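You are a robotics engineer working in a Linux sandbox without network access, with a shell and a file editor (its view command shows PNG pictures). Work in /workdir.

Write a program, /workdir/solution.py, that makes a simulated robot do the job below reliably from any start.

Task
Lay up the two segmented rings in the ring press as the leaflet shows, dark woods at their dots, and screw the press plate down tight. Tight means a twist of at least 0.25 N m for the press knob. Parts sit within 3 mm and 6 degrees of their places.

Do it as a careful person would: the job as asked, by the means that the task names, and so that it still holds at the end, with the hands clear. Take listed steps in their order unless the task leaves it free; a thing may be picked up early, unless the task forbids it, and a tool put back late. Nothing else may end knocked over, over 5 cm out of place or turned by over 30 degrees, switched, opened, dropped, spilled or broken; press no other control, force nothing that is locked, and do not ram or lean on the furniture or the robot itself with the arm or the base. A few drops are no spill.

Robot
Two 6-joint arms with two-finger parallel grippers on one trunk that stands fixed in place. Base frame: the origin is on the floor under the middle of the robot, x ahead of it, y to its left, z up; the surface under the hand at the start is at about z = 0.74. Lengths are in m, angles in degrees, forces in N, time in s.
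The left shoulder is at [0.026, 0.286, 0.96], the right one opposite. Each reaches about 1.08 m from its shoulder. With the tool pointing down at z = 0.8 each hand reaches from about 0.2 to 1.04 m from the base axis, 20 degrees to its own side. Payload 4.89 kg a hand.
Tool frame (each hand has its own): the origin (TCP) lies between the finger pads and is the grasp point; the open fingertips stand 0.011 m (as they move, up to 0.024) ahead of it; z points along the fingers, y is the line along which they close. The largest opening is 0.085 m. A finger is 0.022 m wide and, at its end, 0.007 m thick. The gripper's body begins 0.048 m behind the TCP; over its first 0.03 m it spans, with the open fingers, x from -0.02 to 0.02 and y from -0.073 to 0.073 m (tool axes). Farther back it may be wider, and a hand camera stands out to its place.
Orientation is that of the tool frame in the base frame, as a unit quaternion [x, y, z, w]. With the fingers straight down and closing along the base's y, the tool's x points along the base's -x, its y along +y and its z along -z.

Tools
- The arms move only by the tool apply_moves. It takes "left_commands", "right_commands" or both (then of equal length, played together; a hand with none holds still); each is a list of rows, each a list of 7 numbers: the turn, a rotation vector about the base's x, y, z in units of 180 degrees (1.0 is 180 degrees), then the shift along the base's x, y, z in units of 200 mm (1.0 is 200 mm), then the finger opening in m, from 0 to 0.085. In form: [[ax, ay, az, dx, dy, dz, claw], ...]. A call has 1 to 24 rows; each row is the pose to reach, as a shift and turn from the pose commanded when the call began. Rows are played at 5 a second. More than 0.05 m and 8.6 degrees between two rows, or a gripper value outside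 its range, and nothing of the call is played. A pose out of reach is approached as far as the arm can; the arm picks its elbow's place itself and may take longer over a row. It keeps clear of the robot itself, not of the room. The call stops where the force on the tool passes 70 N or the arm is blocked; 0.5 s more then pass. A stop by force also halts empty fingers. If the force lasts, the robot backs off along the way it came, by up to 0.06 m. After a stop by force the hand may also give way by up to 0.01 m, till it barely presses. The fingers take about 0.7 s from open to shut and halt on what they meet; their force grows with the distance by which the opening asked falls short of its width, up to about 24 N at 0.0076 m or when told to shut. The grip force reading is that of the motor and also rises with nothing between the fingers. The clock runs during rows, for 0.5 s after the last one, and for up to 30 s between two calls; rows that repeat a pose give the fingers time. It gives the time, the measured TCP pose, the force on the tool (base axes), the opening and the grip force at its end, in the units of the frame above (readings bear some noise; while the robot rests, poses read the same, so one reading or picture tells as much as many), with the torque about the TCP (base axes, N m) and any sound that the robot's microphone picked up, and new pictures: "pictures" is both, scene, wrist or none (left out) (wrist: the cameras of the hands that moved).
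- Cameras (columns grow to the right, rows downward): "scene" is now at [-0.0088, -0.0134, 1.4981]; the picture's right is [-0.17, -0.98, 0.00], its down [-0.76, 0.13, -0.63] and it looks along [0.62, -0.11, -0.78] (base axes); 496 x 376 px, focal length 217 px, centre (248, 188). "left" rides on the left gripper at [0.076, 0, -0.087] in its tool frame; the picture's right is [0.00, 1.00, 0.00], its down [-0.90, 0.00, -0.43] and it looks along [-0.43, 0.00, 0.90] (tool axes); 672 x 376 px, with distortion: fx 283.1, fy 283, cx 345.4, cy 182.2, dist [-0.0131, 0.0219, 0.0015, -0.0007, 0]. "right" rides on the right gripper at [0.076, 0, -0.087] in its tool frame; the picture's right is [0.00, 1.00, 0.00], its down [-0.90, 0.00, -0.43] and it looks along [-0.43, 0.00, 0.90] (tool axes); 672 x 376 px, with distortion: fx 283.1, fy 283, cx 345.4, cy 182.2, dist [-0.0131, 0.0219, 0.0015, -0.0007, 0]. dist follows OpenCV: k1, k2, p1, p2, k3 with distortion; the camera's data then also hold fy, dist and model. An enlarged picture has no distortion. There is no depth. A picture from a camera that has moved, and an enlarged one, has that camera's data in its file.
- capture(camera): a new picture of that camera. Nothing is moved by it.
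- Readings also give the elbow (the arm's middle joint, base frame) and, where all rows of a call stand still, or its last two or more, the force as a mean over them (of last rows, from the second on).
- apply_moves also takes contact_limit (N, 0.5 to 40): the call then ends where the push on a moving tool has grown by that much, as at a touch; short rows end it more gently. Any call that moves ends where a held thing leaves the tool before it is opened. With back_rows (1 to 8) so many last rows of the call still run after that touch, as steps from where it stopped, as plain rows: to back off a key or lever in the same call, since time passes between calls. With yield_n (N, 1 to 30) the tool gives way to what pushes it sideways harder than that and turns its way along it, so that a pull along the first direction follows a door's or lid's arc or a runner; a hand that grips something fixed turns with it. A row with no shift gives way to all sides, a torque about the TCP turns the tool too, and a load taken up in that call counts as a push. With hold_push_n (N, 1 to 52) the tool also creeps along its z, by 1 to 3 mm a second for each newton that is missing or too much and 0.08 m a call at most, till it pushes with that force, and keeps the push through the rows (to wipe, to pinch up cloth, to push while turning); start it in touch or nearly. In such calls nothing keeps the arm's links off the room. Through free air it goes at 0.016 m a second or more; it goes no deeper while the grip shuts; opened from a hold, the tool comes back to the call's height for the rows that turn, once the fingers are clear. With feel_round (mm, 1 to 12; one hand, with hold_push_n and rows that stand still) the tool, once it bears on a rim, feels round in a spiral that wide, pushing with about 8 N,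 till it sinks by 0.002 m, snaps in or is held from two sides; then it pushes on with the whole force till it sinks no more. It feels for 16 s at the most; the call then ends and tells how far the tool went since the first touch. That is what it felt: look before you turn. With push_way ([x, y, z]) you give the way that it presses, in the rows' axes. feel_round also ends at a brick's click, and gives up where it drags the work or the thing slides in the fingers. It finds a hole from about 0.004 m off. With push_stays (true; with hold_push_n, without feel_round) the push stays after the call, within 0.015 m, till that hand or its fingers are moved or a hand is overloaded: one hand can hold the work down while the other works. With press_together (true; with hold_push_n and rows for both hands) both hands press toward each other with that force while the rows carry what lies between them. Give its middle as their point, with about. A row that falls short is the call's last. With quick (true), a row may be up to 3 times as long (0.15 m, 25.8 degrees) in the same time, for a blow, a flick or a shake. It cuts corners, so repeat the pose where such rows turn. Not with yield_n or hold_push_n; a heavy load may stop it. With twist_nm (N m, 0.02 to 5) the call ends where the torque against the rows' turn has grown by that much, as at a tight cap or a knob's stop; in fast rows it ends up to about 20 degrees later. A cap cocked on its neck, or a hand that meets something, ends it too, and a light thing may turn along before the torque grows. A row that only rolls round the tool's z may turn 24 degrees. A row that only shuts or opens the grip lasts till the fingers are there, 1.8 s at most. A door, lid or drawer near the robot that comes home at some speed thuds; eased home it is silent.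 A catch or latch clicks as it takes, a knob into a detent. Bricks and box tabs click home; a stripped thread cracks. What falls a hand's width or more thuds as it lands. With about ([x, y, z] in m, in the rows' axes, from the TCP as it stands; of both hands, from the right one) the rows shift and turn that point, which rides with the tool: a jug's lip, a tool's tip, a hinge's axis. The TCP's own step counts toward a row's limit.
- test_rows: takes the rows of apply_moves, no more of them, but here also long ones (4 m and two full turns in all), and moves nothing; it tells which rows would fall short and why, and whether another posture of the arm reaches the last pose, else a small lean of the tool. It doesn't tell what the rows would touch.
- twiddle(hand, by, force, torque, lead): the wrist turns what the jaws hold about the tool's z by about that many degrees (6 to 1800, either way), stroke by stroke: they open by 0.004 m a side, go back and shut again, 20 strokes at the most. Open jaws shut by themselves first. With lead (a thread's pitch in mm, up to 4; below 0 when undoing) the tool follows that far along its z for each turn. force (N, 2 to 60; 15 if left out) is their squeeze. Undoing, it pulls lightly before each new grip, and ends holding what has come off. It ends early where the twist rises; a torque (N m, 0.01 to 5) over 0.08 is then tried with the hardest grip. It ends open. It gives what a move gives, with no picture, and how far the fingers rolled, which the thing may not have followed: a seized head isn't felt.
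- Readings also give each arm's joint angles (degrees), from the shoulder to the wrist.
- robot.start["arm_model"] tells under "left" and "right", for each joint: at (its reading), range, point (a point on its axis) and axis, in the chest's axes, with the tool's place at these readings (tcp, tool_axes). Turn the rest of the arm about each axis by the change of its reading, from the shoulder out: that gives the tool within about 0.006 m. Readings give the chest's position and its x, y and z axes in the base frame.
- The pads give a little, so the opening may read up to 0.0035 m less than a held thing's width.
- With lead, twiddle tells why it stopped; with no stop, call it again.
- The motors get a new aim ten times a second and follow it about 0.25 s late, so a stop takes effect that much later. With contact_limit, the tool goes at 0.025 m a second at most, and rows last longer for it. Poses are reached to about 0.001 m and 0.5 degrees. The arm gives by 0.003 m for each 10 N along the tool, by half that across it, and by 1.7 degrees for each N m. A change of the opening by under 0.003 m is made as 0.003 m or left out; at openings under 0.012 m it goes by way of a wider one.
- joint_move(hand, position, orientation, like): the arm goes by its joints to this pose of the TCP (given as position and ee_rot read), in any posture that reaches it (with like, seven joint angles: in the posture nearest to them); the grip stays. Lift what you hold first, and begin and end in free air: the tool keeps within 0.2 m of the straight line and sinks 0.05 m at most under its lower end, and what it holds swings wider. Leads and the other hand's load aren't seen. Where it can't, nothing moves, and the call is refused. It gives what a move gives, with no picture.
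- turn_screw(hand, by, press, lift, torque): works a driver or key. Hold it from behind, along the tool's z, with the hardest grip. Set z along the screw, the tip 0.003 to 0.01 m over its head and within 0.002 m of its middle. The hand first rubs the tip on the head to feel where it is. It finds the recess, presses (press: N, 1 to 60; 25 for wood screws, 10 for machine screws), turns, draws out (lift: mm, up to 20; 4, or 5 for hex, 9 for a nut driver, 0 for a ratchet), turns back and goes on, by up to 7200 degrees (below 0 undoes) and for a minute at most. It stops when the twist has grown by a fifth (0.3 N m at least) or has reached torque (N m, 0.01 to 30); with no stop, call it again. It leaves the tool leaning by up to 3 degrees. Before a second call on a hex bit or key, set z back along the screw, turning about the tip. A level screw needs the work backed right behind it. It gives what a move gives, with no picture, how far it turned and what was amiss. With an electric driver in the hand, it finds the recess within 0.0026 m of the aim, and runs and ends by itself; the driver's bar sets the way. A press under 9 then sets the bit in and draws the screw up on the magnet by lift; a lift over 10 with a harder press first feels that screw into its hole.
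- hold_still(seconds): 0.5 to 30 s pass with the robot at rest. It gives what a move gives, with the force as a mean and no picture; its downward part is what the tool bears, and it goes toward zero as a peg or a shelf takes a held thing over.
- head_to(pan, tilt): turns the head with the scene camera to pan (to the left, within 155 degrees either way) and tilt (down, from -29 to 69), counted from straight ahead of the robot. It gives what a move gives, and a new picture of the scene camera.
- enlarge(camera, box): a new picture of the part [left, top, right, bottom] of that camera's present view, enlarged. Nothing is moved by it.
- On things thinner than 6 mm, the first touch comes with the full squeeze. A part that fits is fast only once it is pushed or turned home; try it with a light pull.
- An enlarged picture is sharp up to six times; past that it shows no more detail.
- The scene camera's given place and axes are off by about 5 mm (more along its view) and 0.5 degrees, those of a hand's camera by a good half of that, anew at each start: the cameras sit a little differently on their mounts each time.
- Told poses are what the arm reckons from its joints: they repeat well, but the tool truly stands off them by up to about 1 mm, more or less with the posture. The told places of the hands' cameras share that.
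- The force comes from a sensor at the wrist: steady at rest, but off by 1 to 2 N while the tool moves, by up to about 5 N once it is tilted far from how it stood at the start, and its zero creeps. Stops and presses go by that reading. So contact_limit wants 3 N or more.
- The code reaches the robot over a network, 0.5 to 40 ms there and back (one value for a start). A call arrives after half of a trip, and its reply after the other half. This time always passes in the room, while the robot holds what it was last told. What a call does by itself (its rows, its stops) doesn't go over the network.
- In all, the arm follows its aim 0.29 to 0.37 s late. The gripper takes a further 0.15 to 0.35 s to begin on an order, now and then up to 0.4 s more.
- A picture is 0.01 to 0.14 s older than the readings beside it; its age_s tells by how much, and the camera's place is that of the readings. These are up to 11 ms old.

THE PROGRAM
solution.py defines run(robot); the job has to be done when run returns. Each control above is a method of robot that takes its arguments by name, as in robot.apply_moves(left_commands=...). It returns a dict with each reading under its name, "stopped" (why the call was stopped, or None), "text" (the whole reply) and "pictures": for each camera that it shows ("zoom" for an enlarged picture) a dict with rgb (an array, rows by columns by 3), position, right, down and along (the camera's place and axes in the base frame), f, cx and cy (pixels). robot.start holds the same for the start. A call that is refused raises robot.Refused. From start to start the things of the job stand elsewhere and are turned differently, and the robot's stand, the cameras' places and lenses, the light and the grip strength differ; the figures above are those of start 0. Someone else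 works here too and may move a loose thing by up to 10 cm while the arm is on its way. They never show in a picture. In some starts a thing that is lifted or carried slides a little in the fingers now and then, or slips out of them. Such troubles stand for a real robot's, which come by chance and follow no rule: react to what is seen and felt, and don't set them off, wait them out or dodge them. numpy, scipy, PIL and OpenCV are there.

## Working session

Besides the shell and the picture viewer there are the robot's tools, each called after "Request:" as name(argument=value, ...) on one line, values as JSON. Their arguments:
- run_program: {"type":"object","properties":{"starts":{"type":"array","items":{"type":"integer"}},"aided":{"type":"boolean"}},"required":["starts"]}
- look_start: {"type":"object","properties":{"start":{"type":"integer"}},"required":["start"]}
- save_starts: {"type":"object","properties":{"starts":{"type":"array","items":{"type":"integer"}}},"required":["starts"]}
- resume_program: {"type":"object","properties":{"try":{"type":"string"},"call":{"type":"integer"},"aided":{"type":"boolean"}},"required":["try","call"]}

Start 0 reads:
t: 0.0
left_position: [0.5373, 0.1587, 1.1207]
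left_ee_rot: [0.001, 1.0, 0.0, 0.0]
left_force: [0.0, 0.0, 0.0]
left_torque: [0.0, 0.0, 0.0]
left_opening: 0.0853
left_gripper_force: 0.0
left_joint angles: [14.4, 4.8, 0.0, 88.2, 93.1, 90.0, 14.4]
left_elbow: [0.093, 0.404, 1.3839]
right_position: [0.5435, -0.2396, 1.1204]
right_ee_rot: [0.001, 1.0, 0.0, 0.0]
right_force: [0.0, 0.0, 0.0]
right_torque: [0.0, 0.0, 0.0]
right_opening: 0.0853
right_gripper_force: 0.0
right_joint angles: [5.5, 1.0, 0.0, 92.4, 93.4, 90.0, 5.5]
right_elbow: [0.0659, -0.412, 1.3851]
chest position: [0.0001, 0.0001, 0.96]
chest axes: [[1.0, -0.0004, 0.0], [0.0004, 1.0, 0.0], [0.0, 0.0, 1.0]]
head pan, tilt: [-9.9, 50.9]
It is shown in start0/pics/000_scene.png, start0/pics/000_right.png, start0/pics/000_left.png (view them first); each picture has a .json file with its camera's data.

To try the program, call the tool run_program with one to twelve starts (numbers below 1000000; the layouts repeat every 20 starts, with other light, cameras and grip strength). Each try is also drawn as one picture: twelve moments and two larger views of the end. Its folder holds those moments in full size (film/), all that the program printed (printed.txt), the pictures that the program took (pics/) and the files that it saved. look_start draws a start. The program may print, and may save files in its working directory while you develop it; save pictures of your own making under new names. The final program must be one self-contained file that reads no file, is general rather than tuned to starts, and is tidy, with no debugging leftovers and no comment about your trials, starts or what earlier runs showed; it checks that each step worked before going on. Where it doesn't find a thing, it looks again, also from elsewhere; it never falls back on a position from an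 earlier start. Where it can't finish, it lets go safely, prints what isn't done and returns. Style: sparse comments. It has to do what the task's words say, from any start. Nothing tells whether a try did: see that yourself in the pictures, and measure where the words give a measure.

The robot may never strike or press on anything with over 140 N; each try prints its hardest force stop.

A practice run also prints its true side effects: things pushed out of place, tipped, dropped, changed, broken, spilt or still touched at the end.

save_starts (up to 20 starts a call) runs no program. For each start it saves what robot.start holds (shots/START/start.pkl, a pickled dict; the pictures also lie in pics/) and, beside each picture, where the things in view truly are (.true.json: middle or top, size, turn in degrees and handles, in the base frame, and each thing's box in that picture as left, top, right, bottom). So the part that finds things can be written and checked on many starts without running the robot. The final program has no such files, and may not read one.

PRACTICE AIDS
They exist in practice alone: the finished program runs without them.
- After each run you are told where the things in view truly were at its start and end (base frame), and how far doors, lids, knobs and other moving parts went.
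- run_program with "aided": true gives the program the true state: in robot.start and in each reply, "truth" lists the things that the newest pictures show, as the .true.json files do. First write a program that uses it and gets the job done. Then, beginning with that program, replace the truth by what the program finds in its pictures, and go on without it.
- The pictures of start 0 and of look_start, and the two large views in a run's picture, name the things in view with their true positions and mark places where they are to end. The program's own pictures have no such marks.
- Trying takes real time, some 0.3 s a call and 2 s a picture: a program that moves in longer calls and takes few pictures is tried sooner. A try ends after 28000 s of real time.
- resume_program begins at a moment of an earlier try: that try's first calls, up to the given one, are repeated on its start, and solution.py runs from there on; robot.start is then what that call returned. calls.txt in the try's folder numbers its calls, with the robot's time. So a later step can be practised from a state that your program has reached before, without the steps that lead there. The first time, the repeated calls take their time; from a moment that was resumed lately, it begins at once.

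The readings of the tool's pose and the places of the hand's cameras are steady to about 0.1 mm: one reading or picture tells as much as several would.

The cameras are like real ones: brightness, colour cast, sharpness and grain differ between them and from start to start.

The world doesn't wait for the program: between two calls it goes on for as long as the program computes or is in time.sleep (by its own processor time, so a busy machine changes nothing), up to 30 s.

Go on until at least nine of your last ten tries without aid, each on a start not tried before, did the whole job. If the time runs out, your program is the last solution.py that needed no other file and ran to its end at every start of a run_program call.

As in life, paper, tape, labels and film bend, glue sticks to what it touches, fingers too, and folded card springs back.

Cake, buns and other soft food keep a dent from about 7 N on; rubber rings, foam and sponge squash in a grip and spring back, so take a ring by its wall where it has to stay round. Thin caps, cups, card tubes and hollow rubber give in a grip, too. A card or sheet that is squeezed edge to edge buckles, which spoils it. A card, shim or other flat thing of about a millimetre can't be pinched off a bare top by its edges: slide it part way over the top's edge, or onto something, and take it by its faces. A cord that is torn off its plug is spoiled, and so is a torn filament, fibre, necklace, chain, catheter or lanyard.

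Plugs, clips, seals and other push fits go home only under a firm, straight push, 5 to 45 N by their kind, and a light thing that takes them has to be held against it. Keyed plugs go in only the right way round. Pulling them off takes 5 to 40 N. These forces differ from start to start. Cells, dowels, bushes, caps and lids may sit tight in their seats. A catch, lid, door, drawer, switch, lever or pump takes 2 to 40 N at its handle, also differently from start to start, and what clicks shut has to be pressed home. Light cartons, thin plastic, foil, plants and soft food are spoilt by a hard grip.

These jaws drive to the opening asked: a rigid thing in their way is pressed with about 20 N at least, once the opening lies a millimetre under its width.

```bash
cd /workdir; ls -laR . | head -50; cat start0/pics/*.json; nproc; free -g; python3 -c "import cv2, scipy, numpy; print(cv2.__version__, scipy.__version__, numpy.__version__)"
```

```text
.:
total 16
drwxr-xr-x  4 agent agent 4096 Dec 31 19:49 .
drwxr-xr-x 22 root  root  4096 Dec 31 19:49 ..
drwxr-xr-x  2 agent agent 4096 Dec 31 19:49 pics
drwxr-xr-x  3 agent agent 4096 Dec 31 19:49 start0

./pics:
total 8
drwxr-xr-x 2 agent agent 4096 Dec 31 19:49 .
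drwxr-xr-x 4 agent agent 4096 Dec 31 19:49 ..

./start0:
total 12
drwxr-xr-x 3 agent agent 4096 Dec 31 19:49 .
drwxr-xr-x 4 agent agent 4096 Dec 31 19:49 ..
drwxr-xr-x 2 agent agent 4096 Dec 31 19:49 pics

./start0/pics:
total 932
drwxr-xr-x 2 agent agent   4096 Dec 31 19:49 .
drwxr-xr-x 3 agent agent   4096 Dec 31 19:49 ..
-rw-r--r-- 1 agent agent    270 Jan  1  1970 000_left.json
-rw-r--r-- 1 agent agent 315675 Jan  1  1970 000_left.png
-rw-r--r-- 1 agent agent    272 Jan  1  1970 000_right.json
-rw-r--r-- 1 agent agent 311919 Jan  1  1970 000_right.png
-rw-r--r-- 1 agent agent    200 Jan  1  1970 000_scene.json
-rw-r--r-- 1 agent agent 297808 Jan  1  1970 000_scene.png
{"position": [0.461, 0.1594, 1.2071], "right": [0.0012, 1.0, 0.001], "down": [0.9019, -0.0015, 0.432], "along": [0.432, 0.0004, -0.9019], "f": 283.1, "cx": 345.4, "cy": 182.2, "fy": 283.0, "dist": [-0.0131, 0.0219, 0.0015, -0.0007, 0], "model": "radial", "age_s": 0.084}{"position": [0.4676, -0.2394, 1.2074], "right": [0.0017, 1.0, 0.0014], "down": [0.9019, -0.002, 0.432], "along": [0.432, 0.0005, -0.9019], "f": 283.1, "cx": 345.4, "cy": 182.2, "fy": 283.0, "dist": [-0.0131, 0.0219, 0.0015, -0.0007, 0], "model": "radial", "age_s": 0.099}{"position": [-0.0088, -0.0134, 1.4981], "right": [-0.1723, -0.985, 0.0], "down": [-0.7648, 0.1338, -0.6302], "along": [0.6208, -0.1086, -0.7764], "f": 216.6, "cx": 248.0, "cy": 188.0, "age_s": 0.105}2
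               total        used        free      shared  buff/cache   available
Mem:               3           0           3           0           0           3
Swap:              0           0           0
4.12.0 1.16.1 2.3.5
```

View /workdir/start0/pics/000_scene.png

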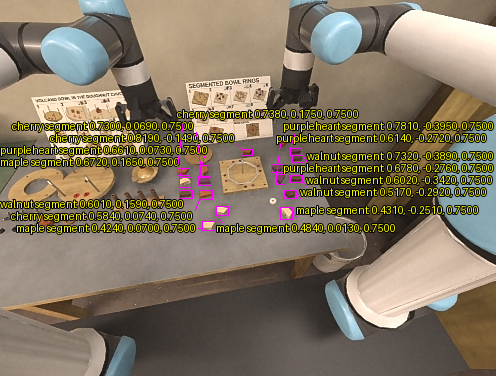

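View /workdir/start0/pics/000_right.png

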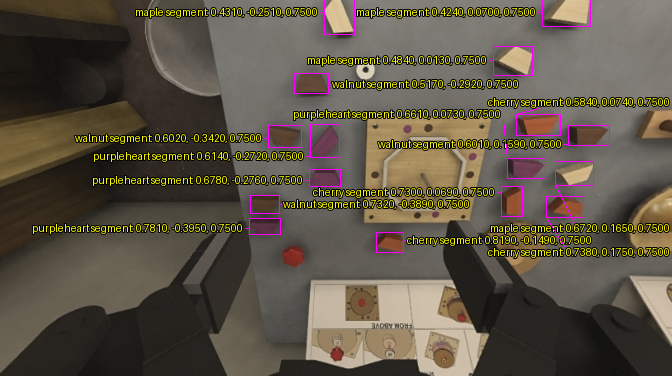

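View /workdir/start0/pics/000_left.png

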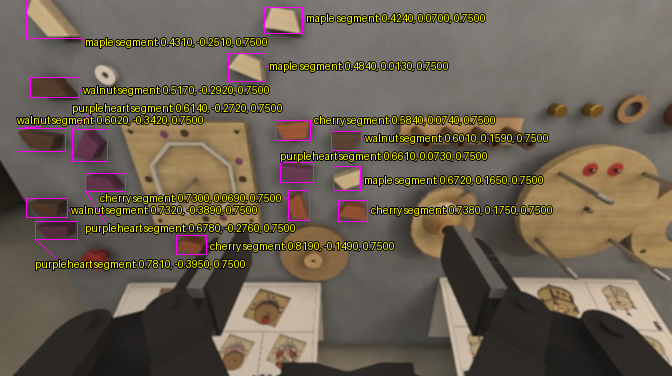

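Request:
save_starts(starts=[0,1,2,3,4,5,6,7,8,9,10,11,12,13,14,15,16,17,18,19])

```text
shots/0: start.pkl, pics/000_scene.true.json, pics/000_right.true.json, pics/000_left.true.json
shots/1: start.pkl, pics/000_scene.true.json, pics/000_right.true.json, pics/000_left.true.json
shots/2: start.pkl, pics/000_scene.true.json, pics/000_right.true.json, pics/000_left.true.json
shots/3: start.pkl, pics/000_scene.true.json, pics/000_right.true.json, pics/000_left.true.json
shots/4: start.pkl, pics/000_scene.true.json, pics/000_right.true.json, pics/000_left.true.json
shots/5: start.pkl, pics/000_scene.true.json, pics/000_right.true.json, pics/000_left.true.json
shots/6: start.pkl, pics/000_scene.true.json, pics/000_right.true.json, pics/000_left.true.json
shots/7: start.pkl, pics/000_scene.true.json, pics/000_right.true.json, pics/000_left.true.json
shots/8: start.pkl, pics/000_scene.true.json, pics/000_right.true.json, pics/000_left.true.json
shots/9: start.pkl, pics/000_scene.true.json, pics/000_right.true.json, pics/000_left.true.json
shots/10: start.pkl, pics/000_scene.true.json, pics/000_right.true.json, pics/000_left.true.json
shots/11: start.pkl, pics/000_scene.true.json, pics/000_right.true.json, pics/000_left.true.json
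shots/12: start.pkl, pics/000_scene.true.json, pics/000_right.true.json, pics/000_left.true.json
shots/13: start.pkl, pics/000_scene.true.json, pics/000_right.true.json, pics/000_left.true.json
shots/14: start.pkl, pics/000_scene.true.json, pics/000_right.true.json, pics/000_left.true.json
shots/15: start.pkl, pics/000_scene.true.json, pics/000_right.true.json, pics/000_left.true.json
shots/16: start.pkl, pics/000_scene.true.json, pics/000_right.true.json, pics/000_left.true.json
shots/17: start.pkl, pics/000_scene.true.json, pics/000_right.true.json, pics/000_left.true.json
shots/18: start.pkl, pics/000_scene.true.json, pics/000_right.true.json, pics/000_left.true.json
shots/19: start.pkl, pics/000_scene.true.json, pics/000_right.true.json, pics/000_left.true.json
```

Request:
look_start(start=1)

```text
t: 0.0
left_position: [0.5884, 0.3774, 1.0621]
left_ee_rot: [0.0, 1.0, 0.0, -0.001]
left_force: [0.0, 0.0, 0.0]
left_torque: [0.0, 0.0, 0.0]
left_opening: 0.0853
left_gripper_force: 0.2
left_joint angles: [-10.1, 3.9, 0.0, 97.8, 101.7, 90.0, -10.1]
left_elbow: [0.09, 0.4179, 1.3839]
right_position: [0.5785, -0.1617, 1.1118]
right_ee_rot: [0.001, 1.0, 0.0, 0.0]
right_force: [0.0, 0.0, 0.0]
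right_torque: [0.0, 0.0, 0.0]
right_opening: 0.0853
right_gripper_force: 0.1
right_joint angles: [13.1, 9.8, 0.0, 83.8, 93.7, 90.0, 13.2]
right_elbow: [0.1291, -0.3971, 1.3791]
chest position: [0.0001, -0.0001, 0.9599]
chest axes: [[1.0, -0.0004, 0.0], [0.0004, 1.0, 0.0], [0.0, 0.0, 1.0]]
head pan, tilt: [14.4, 45.5]
pictures: runs/002_start1/pics/000_scene.png, runs/002_start1/pics/000_right.png, runs/002_start1/pics/000_left.png
```

```bash
cd /workdir; ls shots/0 shots/0/pics; cat shots/0/pics/000_right.true.json; echo; cat shots/0/pics/000_scene.true.json; echo; python3 -c "
import pickle
d=pickle.load(open('shots/0/start.pkl','rb'))
for k,v in d.items():
    if k=='pictures':
        for c,p in v.items(): print(c,{a:(b.shape if a=='rgb' else b) for a,b in p.items()})
    else: print(k,v)
"
```

```text
shots/0:
pics
start.pkl

shots/0/pics:
000_left.json
000_left.png
000_left.true.json
000_right.json
000_right.png
000_right.true.json
000_scene.json
000_scene.png
000_scene.true.json
{"time_s": 0.0, "things": [{"name": "walnut segment", "centre": [0.517, -0.292, 0.75], "size": [0.026, 0.051, 0.02], "yaw": 1.0, "tilt": 0, "foot_top_z": [0.74, 0.76], "box": [294, 73, 328, 93]}, {"name": "walnut segment", "centre": [0.732, -0.389, 0.75], "size": [0.026, 0.051, 0.02], "yaw": 177.0, "tilt": 0, "foot_top_z": [0.74, 0.76], "box": [250, 195, 279, 213]}, {"name": "walnut segment", "centre": [0.601, 0.159, 0.75], "size": [0.026, 0.051, 0.02], "yaw": 179.0, "tilt": 0, "foot_top_z": [0.74, 0.76], "box": [568, 125, 609, 145]}, {"name": "walnut segment", "centre": [0.602, -0.342, 0.75], "size": [0.026, 0.051, 0.02], "yaw": 169.0, "tilt": 0, "foot_top_z": [0.74, 0.76], "box": [268, 125, 301, 147]}, {"name": "maple segment", "centre": [0.484, 0.013, 0.75], "size": [0.026, 0.051, 0.02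], "yaw": -23.0, "tilt": 0, "foot_top_z": [0.74, 0.76], "box": [493, 46, 532, 75]}, {"name": "maple segment", "centre": [0.672, 0.165, 0.75], "size": [0.026, 0.051, 0.02], "yaw": -159.0, "tilt": 0, "foot_top_z": [0.74, 0.76], "box": [555, 161, 593, 185]}, {"name": "maple segment", "centre": [0.431, -0.251, 0.75], "size": [0.026, 0.051, 0.02], "yaw": 115.0, "tilt": 0, "foot_top_z": [0.74, 0.76], "box": [324, -8, 354, 34]}, {"name": "maple segment", "centre": [0.424, 0.07, 0.75], "size": [0.026, 0.051, 0.02], "yaw": -8.0, "tilt": 0, "foot_top_z": [0.74, 0.76], "box": [542, -3, 590, 26]}, {"name": "purpleheart segment", "centre": [0.661, 0.073, 0.75], "size": [0.026, 0.056, 0.02], "yaw": 173.0, "tilt": 0, "foot_top_z": [0.74, 0.76], "box": [507, 158, 545, 178]}, {"name": "purpleheart segment", "centre": [0.678, -0.276, 0.75], "size": [0.026, 0.056, 0.02], "yaw": -1.0, "tilt": 0, "foot_top_z": [0.74, 0.76], "box": [309, 169, 340, 186]}, {"name": "purpleheart segment", "centre": [0.614, -0.272, 0.75], "size": [0.026, 0.056, 0.02], "yaw": -129.0, "tilt": 0, "foot_top_z": [0.74, 0.76], "box": [310, 124, 339, 157]}, {"name": "purpleheart segment", "centre": [0.781, -0.395, 0.75], "size": [0.026, 0.056, 0.02], "yaw": 179.0, "tilt": 0, "foot_top_z": [0.74, 0.76], "box": [249, 218, 280, 234]}, {"name": "cherry segment", "centre": [0.584, 0.074, 0.75], "size": [0.026, 0.056, 0.02], "yaw": -173.0, "tilt": 0, "foot_top_z": [0.74, 0.76], "box": [516, 114, 560, 135]}, {"name": "cherry segment", "centre": [0.819, -0.149, 0.75], "size": [0.026, 0.056, 0.02], "yaw": -15.0, "tilt": 0, "foot_top_z": [0.74, 0.76], "box": [376, 232, 403, 252]}, {"name": "cherry segment", "centre": [0.73, 0.069, 0.75], "size": [0.026, 0.056, 0.02], "yaw": 103.0, "tilt": 0, "foot_top_z": [0.74, 0.76], "box": [501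, 186, 522, 216]}, {"name": "cherry segment", "centre": [0.738, 0.175, 0.75], "size": [0.026, 0.056, 0.02], "yaw": -10.0, "tilt": 0, "foot_top_z": [0.74, 0.76], "box": [546, 196, 583, 217]}]}
{"time_s": 0.0, "things": [{"name": "walnut segment", "centre": [0.517, -0.292, 0.75], "size": [0.026, 0.051, 0.02], "yaw": 1.0, "tilt": 0, "foot_top_z": [0.74, 0.76], "box": [284, 190, 296, 198]}, {"name": "walnut segment", "centre": [0.732, -0.389, 0.75], "size": [0.026, 0.051, 0.02], "yaw": 177.0, "tilt": 0, "foot_top_z": [0.74, 0.76], "box": [292, 155, 303, 162]}, {"name": "walnut segment", "centre": [0.601, 0.159, 0.75], "size": [0.026, 0.051, 0.02], "yaw": 179.0, "tilt": 0, "foot_top_z": [0.74, 0.76], "box": [179, 190, 192, 198]}, {"name": "walnut segment", "centre": [0.602, -0.342, 0.75], "size": [0.026, 0.051, 0.02], "yaw": 169.0, "tilt": 0, "foot_top_z": [0.74, 0.76], "box": [290, 175, 302, 182]}, {"name": "maple segment", "centre": [0.484, 0.013, 0.75], "size": [0.026, 0.051, 0.02], "yaw": -23.0, "tilt": 0, "foot_top_z": [0.74, 0.76], "box": [216, 206, 228, 215]}, {"name": "maple segment", "centre": [0.672, 0.165, 0.75], "size": [0.026, 0.051, 0.02], "yaw": -159.0, "tilt": 0, "foot_top_z": [0.74, 0.76], "box": [179, 177, 191, 187]}, {"name": "maple segment", "centre": [0.431, -0.251, 0.75], "size": [0.026, 0.051, 0.02], "yaw": 115.0, "tilt": 0, "foot_top_z": [0.74, 0.76], "box": [280, 207, 292, 219]}, {"name": "maple segment", "centre": [0.424, 0.07, 0.75], "size": [0.026, 0.051, 0.02], "yaw": -8.0, "tilt": 0, "foot_top_z": [0.74, 0.76], "box": [202, 221, 215, 230]}, {"name": "purpleheart segment", "centre": [0.661, 0.073, 0.75], "size": [0.026, 0.056, 0.02], "yaw": 173.0, "tilt": 0, "foot_top_z": [0.74, 0.76], "box": [198, 177, 211, 185]}, {"name": "purpleheart segment",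 "centre": [0.678, -0.276, 0.75], "size": [0.026, 0.056, 0.02], "yaw": -1.0, "tilt": 0, "foot_top_z": [0.74, 0.76], "box": [271, 164, 283, 172]}, {"name": "purpleheart segment", "centre": [0.614, -0.272, 0.75], "size": [0.026, 0.056, 0.02], "yaw": -129.0, "tilt": 0, "foot_top_z": [0.74, 0.76], "box": [276, 174, 285, 184]}, {"name": "purpleheart segment", "centre": [0.781, -0.395, 0.75], "size": [0.026, 0.056, 0.02], "yaw": 179.0, "tilt": 0, "foot_top_z": [0.74, 0.76], "box": [290, 148, 301, 155]}, {"name": "cherry segment", "centre": [0.584, 0.074, 0.75], "size": [0.026, 0.056, 0.02], "yaw": -173.0, "tilt": 0, "foot_top_z": [0.74, 0.76], "box": [199, 190, 212, 199]}, {"name": "cherry segment", "centre": [0.819, -0.149, 0.75], "size": [0.026, 0.056, 0.02], "yaw": -15.0, "tilt": 0, "foot_top_z": [0.74, 0.76], "box": [241, 149, 252, 155]}, {"name": "cherry segment", "centre": [0.73, 0.069, 0.75], "size": [0.026, 0.056, 0.02], "yaw": 103.0, "tilt": 0, "foot_top_z": [0.74, 0.76], "box": [200, 165, 209, 176]}, {"name": "cherry segment", "centre": [0.738, 0.175, 0.75], "size": [0.026, 0.056, 0.02], "yaw": -10.0, "tilt": 0, "foot_top_z": [0.74, 0.76], "box": [177, 168, 189, 175]}]}
stopped None
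text t: 0.0
left_position: [0.5373, 0.1587, 1.1207]
left_ee_rot: [0.001, 1.0, 0.0, 0.0]
left_force: [0.0, 0.0, 0.0]
left_torque: [0.0, 0.0, 0.0]
left_opening: 0.0853
left_gripper_force: 0.0
left_joint angles: [14.4, 4.8, 0.0, 88.2, 93.1, 90.0, 14.4]
left_elbow: [0.093, 0.404, 1.3839]
right_position: [0.5435, -0.2396, 1.1204]
right_ee_rot: [0.001, 1.0, 0.0, 0.0]
right_force: [0.0, 0.0, 0.0]
right_torque: [0.0, 0.0, 0.0]
right_opening: 0.0853
right_gripper_force: 0.0
right_joint angles: [5.5, 1.0, 0.0, 92.4, 93.4, 90.0, 5.5]
right_elbow: [0.0659, -0.412, 1.3851]
chest position: [0.0001, 0.0001, 0.96]
chest axes: [[1.0, -0.0004, 0.0], [0.0004, 1.0, 0.0], [0.0, 0.0, 1.0]]
head pan, tilt: [-9.9, 50.9]
t 0.0
left_position [0.5373, 0.1587, 1.1207]
left_ee_rot [0.001, 1.0, 0.0, 0.0]
left_force [0.0, 0.0, 0.0]
left_torque [0.0, 0.0, 0.0]
left_opening 0.0853
left_gripper_force 0.0
left_joint angles [14.4, 4.8, 0.0, 88.2, 93.1, 90.0, 14.4]
left_elbow [0.093, 0.404, 1.3839]
right_position [0.5435, -0.2396, 1.1204]
right_ee_rot [0.001, 1.0, 0.0, 0.0]
right_force [0.0, 0.0, 0.0]
right_torque [0.0, 0.0, 0.0]
right_opening 0.0853
right_gripper_force 0.0
right_joint angles [5.5, 1.0, 0.0, 92.4, 93.4, 90.0, 5.5]
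right_elbow [0.0659, -0.412, 1.3851]
chest position [0.0001, 0.0001, 0.96]
chest axes [[1.0, -0.0004, 0.0], [0.0004, 1.0, 0.0], [0.0, 0.0, 1.0]]
head pan, tilt [-9.9, 50.9]
scene {'position': array([-0.0088, -0.0134,  1.4981]), 'right': array([-0.1723, -0.985 ,  0.    ]), 'down': array([-0.7648,  0.1338, -0.6302]), 'along': array([ 0.6208, -0.1086, -0.7764]), 'f': 216.6, 'cx': 248.0, 'cy': 188.0, 'age_s': 0.105, 'rgb': (376, 496, 3)}
right {'position': array([ 0.4676, -0.2394,  1.2074]), 'right': array([0.0017, 1.    , 0.0014]), 'down': array([ 0.9019, -0.002 ,  0.432 ]), 'along': array([ 4.320e-01,  5.000e-04, -9.019e-01]), 'f': 283.1, 'cx': 345.4, 'cy': 182.2, 'fy': 283.0, 'dist': array([-0.0131,  0.0219,  0.0015, -0.0007,  0.    ]), 'model': 'radial', 'age_s': 0.099, 'rgb': (376, 672, 3)}
left {'position': array([0.461 , 0.1594, 1.2071]), 'right': array([0.0012, 1.    , 0.001 ]), 'down': array([ 0.9019, -0.0015,  0.432 ]), 'along': array([ 4.320e-01,  4.000e-04, -9.019e-01]), 'f': 283.1, 'cx': 345.4, 'cy': 182.2, 'fy': 283.0, 'dist': array([-0.0131,  0.0219,  0.0015, -0.0007,  0.    ]), 'model': 'radial', 'age_s': 0.084, 'rgb': (376, 672, 3)}
arm_model {'left': {'at': [14.39, 4.79, 0.0, 88.24, 93.08, 89.98, 14.36], 'range': [[-170.0, 170.0], [-95.0, 112.0], [0.0, 0.0], [2.0, 164.0], [-66.0, 273.0], [-170.0, 170.0], [-175.0, 175.0]], 'point': [[0.06, 0.42, 0.0], [0.0257, 0.2863, 0.0], [0.0257, 0.2863, 0.0], [0.0926, 0.4044, 0.4235], [0.4718, 0.3071, 0.4028], [0.4402, 0.1841, 0.4028], [0.5372, 0.1592, 0.3028]], 'axis': [[0.0, 0.0, -1.0], [0.2486, 0.9686, 0.0], [0.0, 0.0, 0.0], [0.2486, 0.9686, 0.0], [-0.2486, -0.9686, 0.0], [0.9686, -0.2486, 0.0007], [-0.0006, 0.0005, 1.0]], 'slides': [False, False, False, False, False, False, False], 'tcp': [0.5373, 0.1591, 0.1608], 'tool_axes':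 [[-1.0, 0.0006, -0.0006], [0.0006, 1.0, -0.0005], [0.0006, -0.0005, -1.0]]}, 'right': {'at': [5.45, 0.96, 0.0, 92.35, 93.35, 90.02, 5.5], 'range': [[-170.0, 170.0], [-95.0, 112.0], [0.0, 0.0], [2.0, 164.0], [-66.0, 273.0], [-170.0, 170.0], [-175.0, 175.0]], 'point': [[0.06, -0.42, 0.0], [0.0469, -0.2826, 0.0], [0.0469, -0.2826, 0.0], [0.0664, -0.4124, 0.4249], [0.456, -0.3752, 0.4023], [0.444, -0.2487, 0.4023], [0.5436, -0.2393, 0.3023]], 'axis': [[0.0, 0.0, 1.0], [-0.095, 0.9955, 0.0], [0.0, 0.0, 0.0], [-0.095, 0.9955, 0.0], [0.095, -0.9955, 0.0], [-0.9955, -0.095, -0.0007], [0.0007, -0.0003, -1.0]], 'slides': [False, False, False, False, False, False, False], 'tcp': [0.5437, -0.2393, 0.1603], 'tool_axes': [[-1.0, 0.0008, -0.0007], [0.0008, 1.0, -0.0003], [0.0007, -0.0003, -1.0]]}}
```

View /workdir/runs/002_start1/pics/000_scene.png

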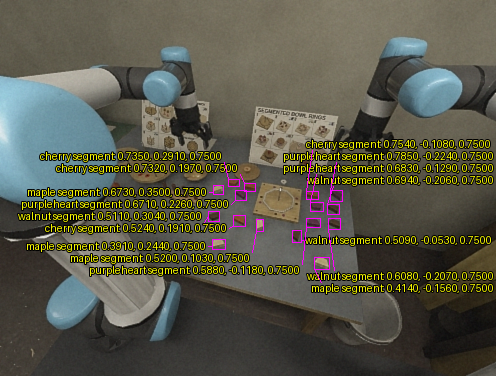

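```bash
cd /workdir; cat > solution.py <<'E'
def run(robot):
    r=robot.enlarge(camera="scene", box=[180,72,280,147]); print(r["text"], r["pictures"]["zoom"]["rgb"].shape)
    r=robot.enlarge(camera="scene", box=[184,78,230,112])
    r=robot.enlarge(camera="scene", box=[200,140,300,215])
    r=robot.enlarge(camera="right", box=[300,270,490,376]); print({k:v for k,v in r["pictures"]["zoom"].items() if k!='rgb'}, r["pictures"]["zoom"]["rgb"].shape)
    r=robot.enlarge(camera="right", box=[330,110,530,230])
E
python3 -c "
import pickle,cv2,numpy as np
ims=[]
for s in range(20):
    d=pickle.load(open(f'shots/{s}/start.pkl','rb'))
    ims.append(d['pictures']['scene']['rgb'][:,:,::-1])
    print(s,d['left_position'],d['right_position'],d['head pan, tilt'])
rows=[np.hstack(ims[i*4:i*4+4]) for i in range(5)]
cv2.imwrite('pics/all_scene.png',np.vstack(rows))
"
```

```text
0 [0.5373, 0.1587, 1.1207] [0.5435, -0.2396, 1.1204] [-9.9, 50.9]
1 [0.5884, 0.3774, 1.0621] [0.5785, -0.1617, 1.1118] [14.4, 45.5]
2 [0.5519, 0.291, 1.0493] [0.5549, -0.0786, 1.0766] [3.8, 51.9]
3 [0.5776, 0.3598, 1.1032] [0.538, -0.157, 1.1273] [-2.3, 44.8]
4 [0.5568, 0.4077, 1.0395] [0.5519, -0.0994, 1.1276] [6.9, 47.6]
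5 [0.6662, 0.3804, 1.0556] [0.54, -0.1503, 1.1328] [-1.6, 53.5]
6 [0.6122, 0.4512, 1.0639] [0.5413, -0.145, 1.1055] [-2.4, 51.6]
7 [0.5612, 0.4187, 1.0386] [0.56, -0.0136, 1.0593] [6.2, 49.3]
8 [0.5422, 0.3481, 1.0384] [0.5434, -0.1372, 1.073] [-1.4, 35.4]
9 [0.5191, 0.211, 1.1251] [0.5973, -0.2678, 1.0913] [-8.3, 50.1]
10 [0.6073, 0.5142, 1.1028] [0.5494, -0.1112, 1.0315] [2.6, 51.1]
11 [0.5121, 0.228, 1.0811] [0.5286, -0.1862, 1.0822] [2.2, 52.4]
12 [0.6067, 0.4121, 1.0977] [0.5544, -0.0838, 1.1137] [9.8, 47.0]
13 [0.5882, 0.4225, 1.0407] [0.6397, -0.1685, 1.062] [5.6, 50.4]
14 [0.5213, 0.3138, 1.0607] [0.5269, -0.1911, 1.0506] [-6.1, 50.5]
15 [0.5853, 0.3159, 1.1208] [0.5445, -0.132, 1.085] [-1.0, 47.6]
16 [0.5969, 0.364, 1.1001] [0.5485, -0.1153, 1.0936] [0.7, 48.7]
17 [0.6095, 0.4516, 1.1267] [0.5438, -0.1355, 1.0465] [-0.5, 50.6]
18 [0.5277, 0.3249, 1.084] [0.5763, -0.2292, 1.0427] [-4.9, 52.7]
19 [0.6275, 0.2173, 1.1182] [0.5965, -0.2413, 1.0409] [-9.7, 51.7]
```

Request:
run_program(starts=[0])

```text
start 0: the program ran to its end; ended at 0 s after 5 calls; force stops 0; side effects: none; picture: runs/003_start0/film.png
truly, at the start (base frame, m): walnut segment middle [0.517, -0.292, 0.75], turned 1.0 degrees; walnut segment middle [0.732, -0.389, 0.75], turned 177.0 degrees; walnut segment middle [0.601, 0.159, 0.75], turned 179.0 degrees; walnut segment middle [0.602, -0.342, 0.75], turned 169.0 degrees; maple segment middle [0.484, 0.013, 0.75], turned -23.0 degrees; maple segment middle [0.672, 0.165, 0.75], turned -159.0 degrees; maple segment middle [0.431, -0.251, 0.75], turned 115.0 degrees; maple segment middle [0.424, 0.07, 0.75], turned -8.0 degrees; purpleheart segment middle [0.661, 0.073, 0.75], turned 173.0 degrees; purpleheart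 segment middle [0.678, -0.276, 0.75], turned -1.0 degrees; purpleheart segment middle [0.614, -0.272, 0.75], turned -129.0 degrees; purpleheart segment middle [0.781, -0.395, 0.75], turned 179.0 degrees; cherry segment middle [0.584, 0.074, 0.75], turned -173.0 degrees; cherry segment middle [0.819, -0.149, 0.75], turned -15.0 degrees; cherry segment middle [0.73, 0.069, 0.75], turned 103.0 degrees; cherry segment middle [0.738, 0.175, 0.75], turned -10.0 degrees
truly, at the end (base frame, m): walnut segment middle [0.517, -0.292, 0.75], turned 1.0 degrees; walnut segment middle [0.732, -0.389, 0.75], turned 177.0 degrees; walnut segment middle [0.601, 0.159, 0.75], turned 179.0 degrees; walnut segment middle [0.602, -0.342, 0.75], turned 169.0 degrees; maple segment middle [0.484, 0.013, 0.75], turned -23.0 degrees; maple segment middle [0.672, 0.165, 0.75], turned -159.0 degrees; maple segment middle [0.431, -0.251, 0.75], turned 115.0 degrees; maple segment middle [0.424, 0.07, 0.75], turned -8.0 degrees; purpleheart segment middle [0.661, 0.073, 0.75], turned 173.0 degrees; purpleheart segment middle [0.678, -0.276, 0.75], turned -1.0 degrees; purpleheart segment middle [0.614, -0.272, 0.75], turned -129.0 degrees; purpleheart segment middle [0.781, -0.395, 0.75], turned 179.0 degrees; cherry segment middle [0.584, 0.074, 0.75], turned -173.0 degrees; cherry segment middle [0.819, -0.149, 0.75], turned -15.0 degrees; cherry segment middle [0.73, 0.069, 0.75], turned 103.0 degrees; cherry segment middle [0.738, 0.175, 0.75], turned -10.0 degrees
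4.96 times; it has an f, cx and cy of its own (376, 496, 3)
{'position': array([ 0.4676, -0.2392,  1.2074]), 'right': array([0.0015, 1.    , 0.0016]), 'down': array([ 0.9019, -0.0019,  0.432 ]), 'along': array([ 4.320e-01,  8.000e-04, -9.019e-01]), 'f': 999.7, 'cx': 160.1, 'cy': -308.0, 'age_s': 0.093} (378, 672, 3)
```

View /workdir/pics/all_scene.png

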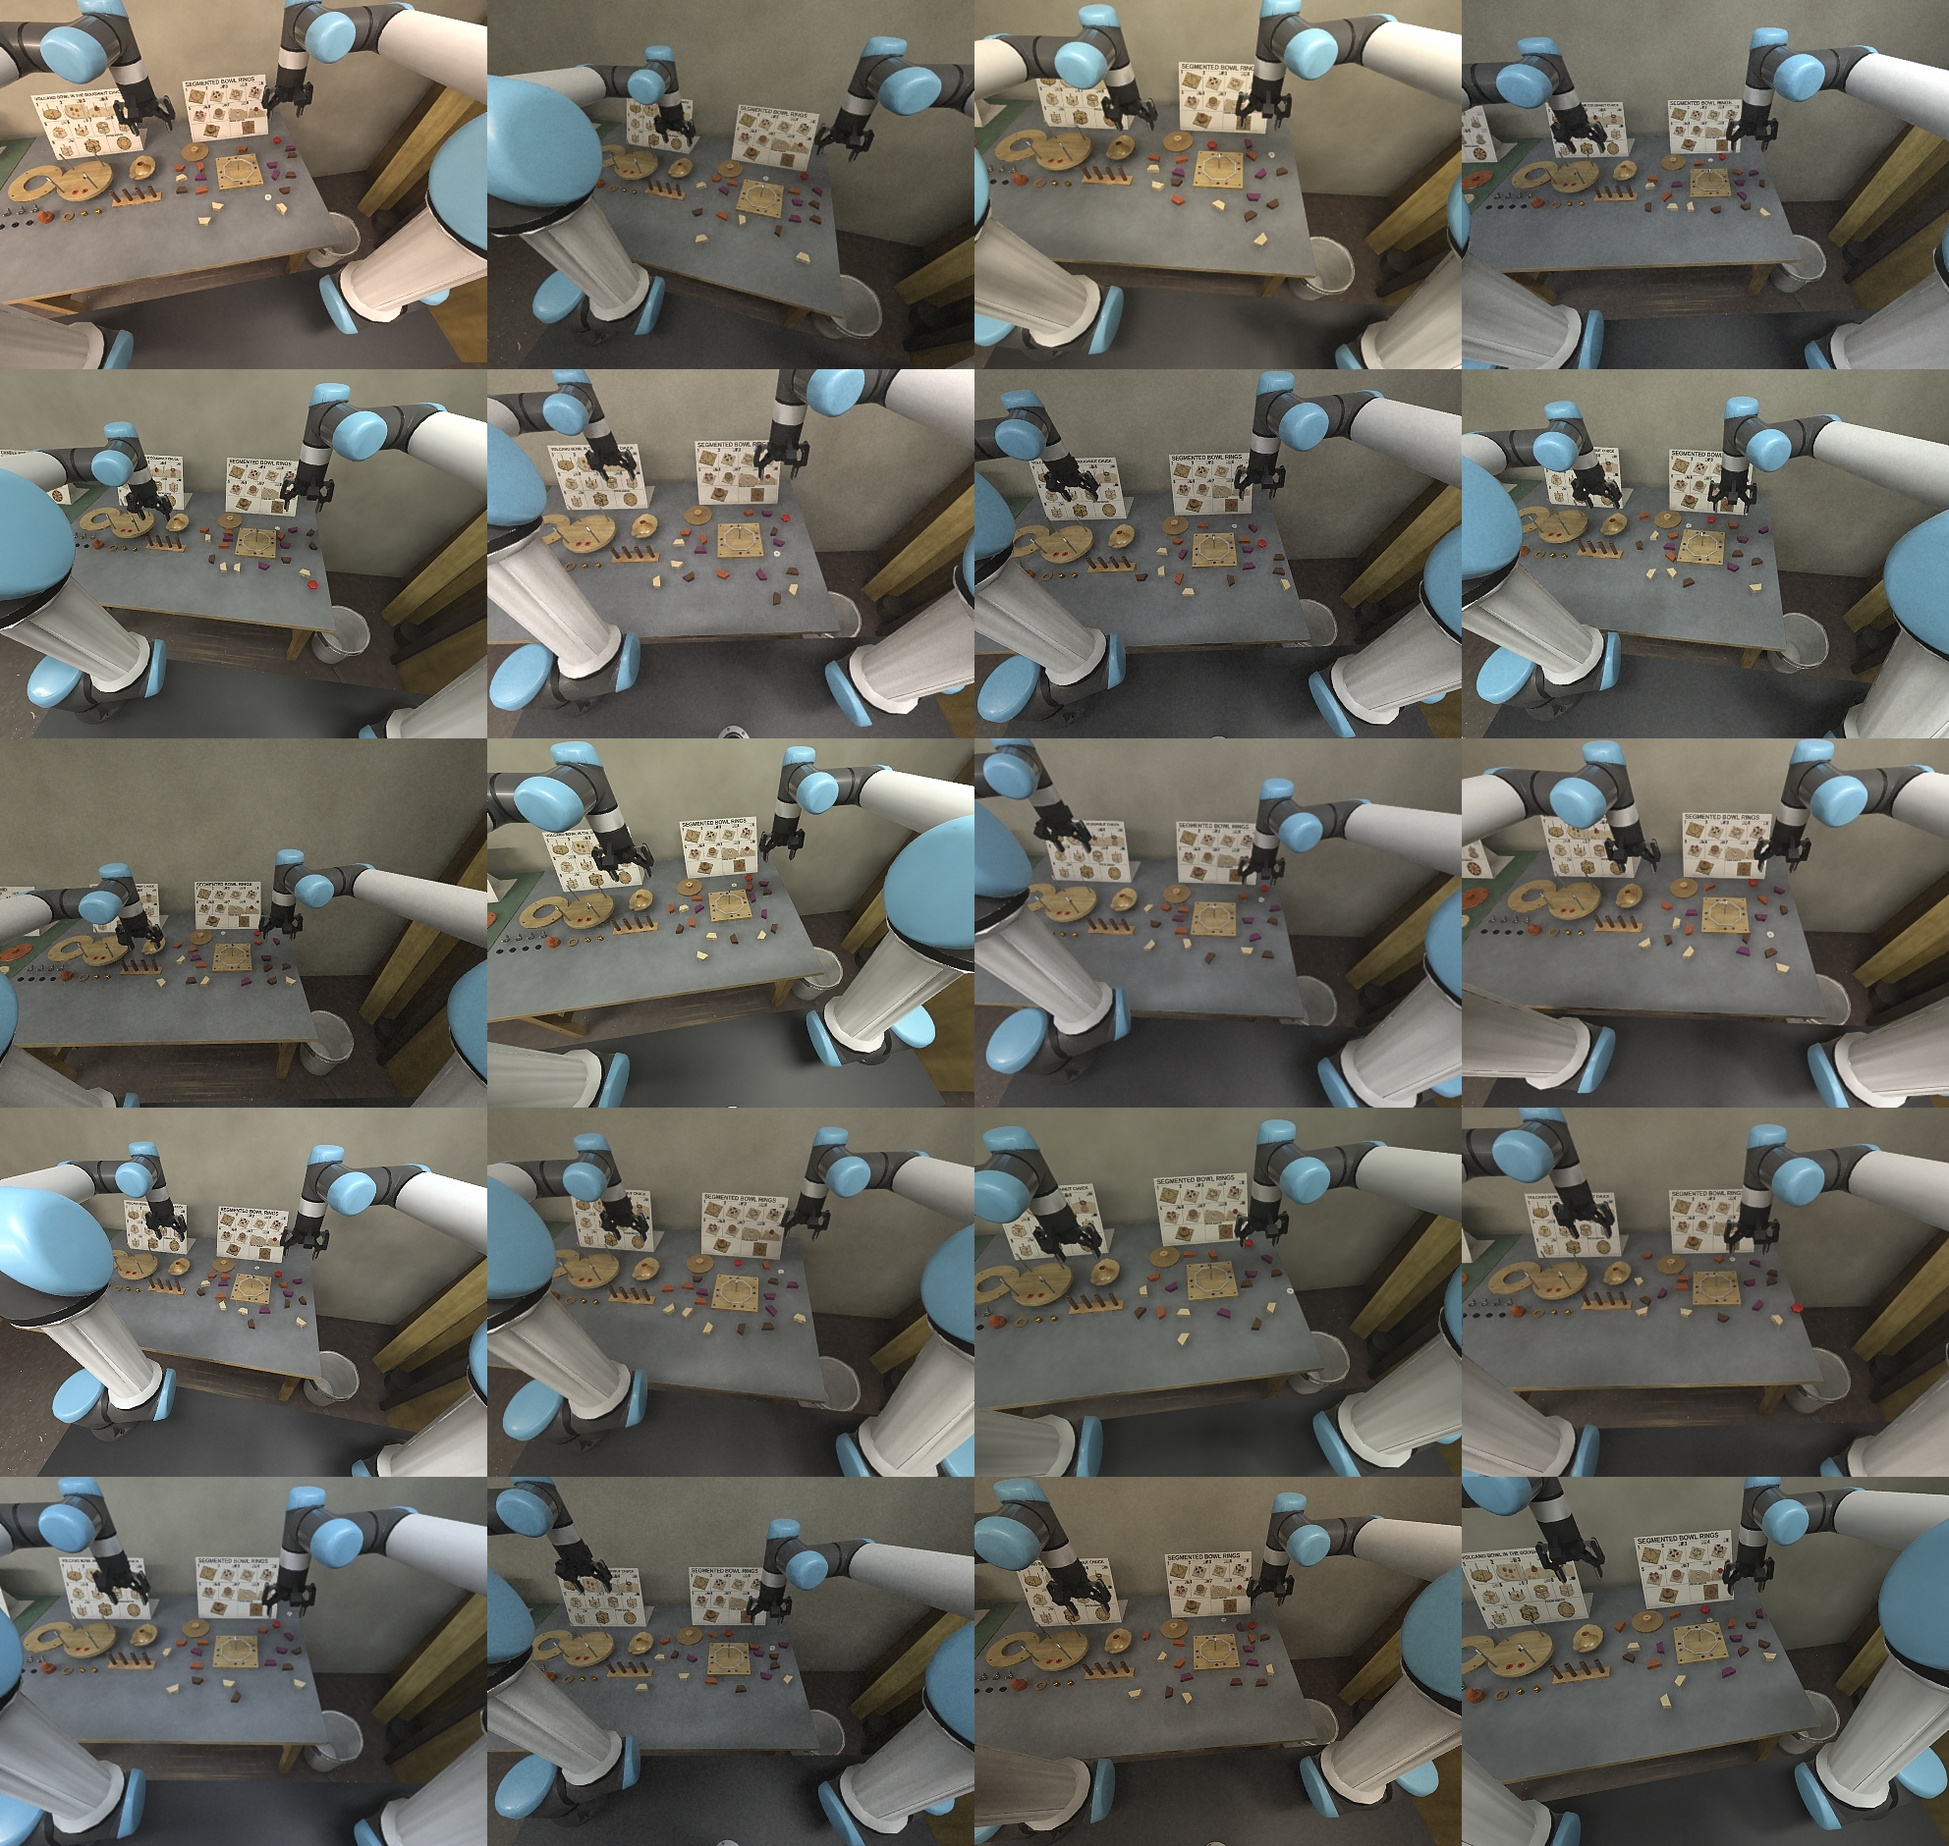

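```bash
cd /workdir; ls -R runs/003_start0; cat runs/003_start0/calls.txt
```

```text
runs/003_start0:
calls.txt
film
film.png
pics
printed.txt
solution.py

runs/003_start0/film:
00_0s.png
01_0s.png
02_0s.png
03_0s.png
04_0s.png
05_0s.png
06_0s.png
07_0s.png
08_0s.png
09_0s.png
10_0s.png
11_0s.png

runs/003_start0/pics:
000_left.json
000_left.png
000_right.json
000_right.png
000_scene.json
000_scene.png
001_zoom.json
001_zoom.png
002_zoom.json
002_zoom.png
003_zoom.json
003_zoom.png
004_zoom.json
004_zoom.png
005_zoom.json
005_zoom.png
1 0.0 s enlarge
2 0.0 s enlarge
3 0.1 s enlarge
4 0.1 s enlarge
5 0.1 s enlarge
```

View /workdir/runs/003_start0/film.png

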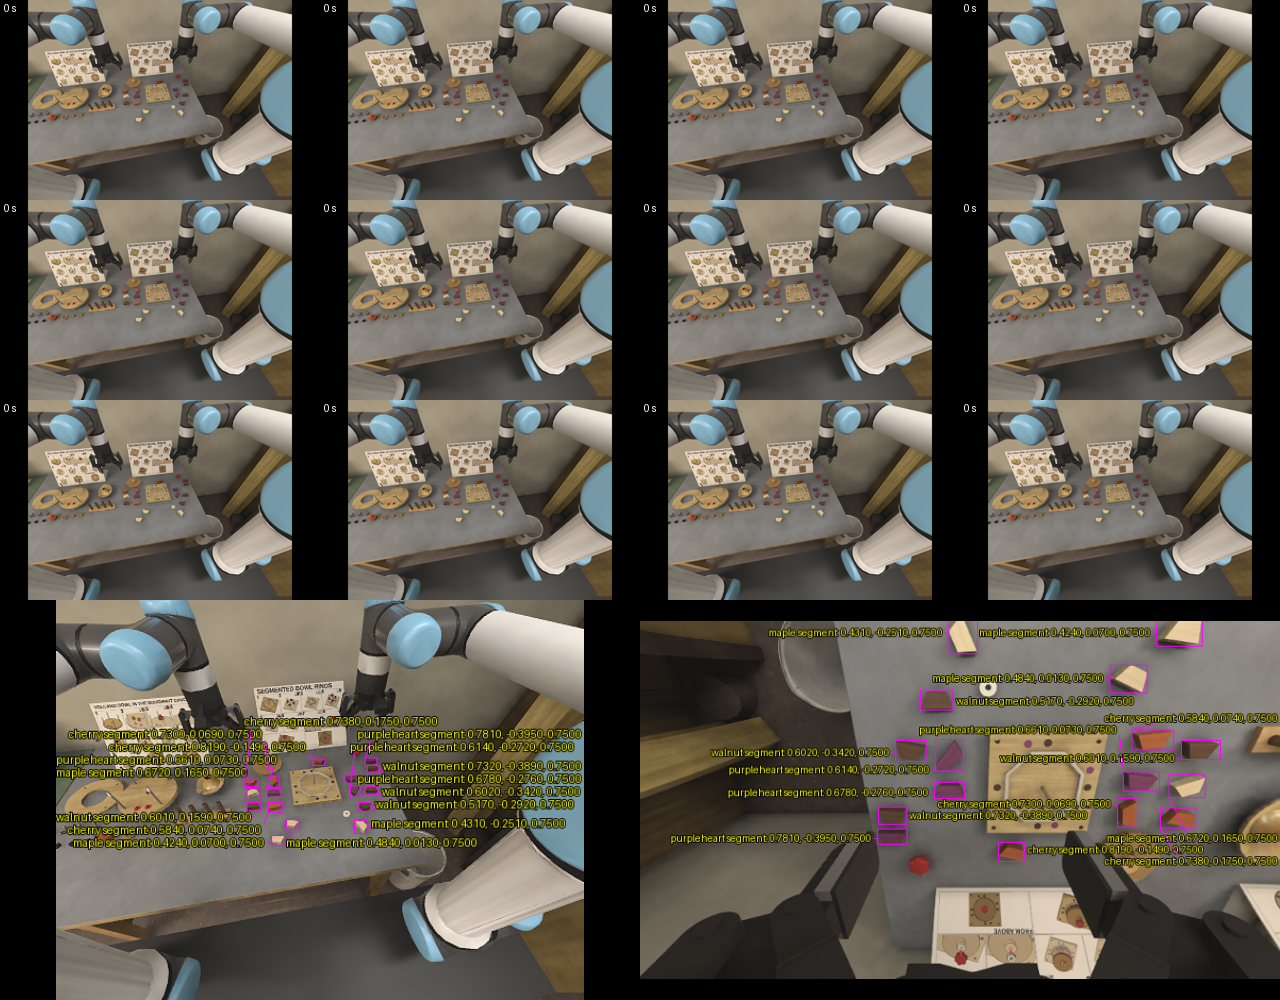

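View /workdir/runs/003_start0/pics/001_zoom.png

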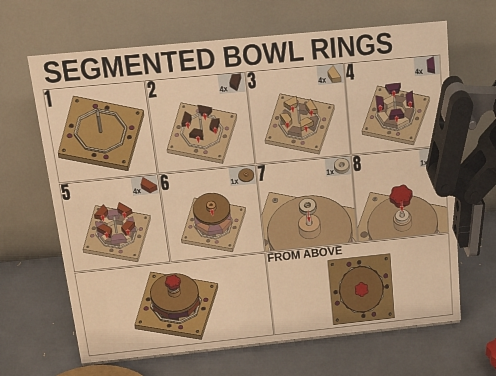

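View /workdir/runs/003_start0/pics/005_zoom.png

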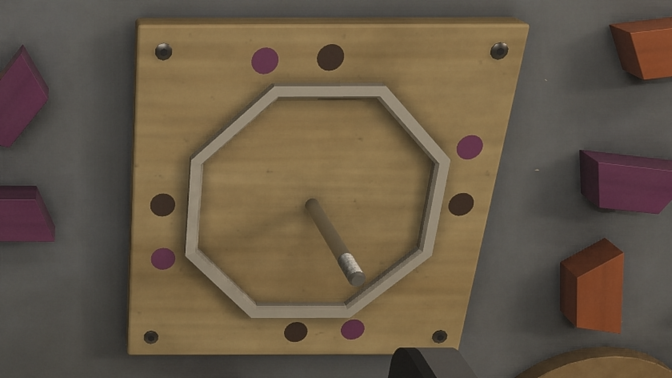

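```bash
cd /workdir; mkdir -p dev; cat > dev/base.py <<'E'
import numpy as np, cv2
from scipy.spatial.transform import Rotation as Rot

DOWN = Rot.from_quat([0,1,0,0])
def down(yaw, pitch=0):
    return Rot.from_euler('z', yaw, degrees=True)*Rot.from_euler('y', -pitch, degrees=True)*DOWN

class Arm:
    def __init__(s, robot, hand):
        s.r=robot; s.h=hand; s.upd(robot.start); s.open=0.085
    def upd(s, rep):
        s.rep=rep
        s.p=np.array(rep[s.h+'_position']); s.R=Rot.from_quat(rep[s.h+'_ee_rot'])
        return rep
    def go(s, p=None, R=None, op=None, step=0.045, **kw):
        p=s.p if p is None else np.array(p,float); R=s.R if R is None else R
        if op is not None: s.open=op
        while True:
            d=p-s.p; rv=(R*s.R.inv()).as_rotvec(degrees=True)
            n=max(1,int(np.ceil(max(np.linalg.norm(d)/step, np.linalg.norm(rv)/8))))
            m=min(n,24)
            rows=[list(rv*(i+1)/n/180)+list(d*(i+1)/n/0.2)+[s.open] for i in range(m)]
            rep=s.upd(s.r.apply_moves(**{s.h+'_commands':[[float(x) for x in r] for r in rows]}, **kw))
            if m==n or rep['stopped']: return rep
E
cat dev/base.py > solution.py; cat >> solution.py <<'E'
def run(robot):
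    a=Arm(robot,'right')
    r=a.go([0.78,-0.13,1.0], down(0,45), pictures='wrist'); print(r['text'])
    for box in ([168,0,504,188],[168,94,504,282]):
        robot.enlarge(camera='right', box=box)
    r=a.go([0.80,-0.13,0.93], down(0,45), pictures='wrist'); print(r['text'])
    for x in (120,230,340,450):
        for y in (0,90,180):
            robot.enlarge(camera='right', box=[x,y,x+168,y+94])
E

```

```text
(no output)
```

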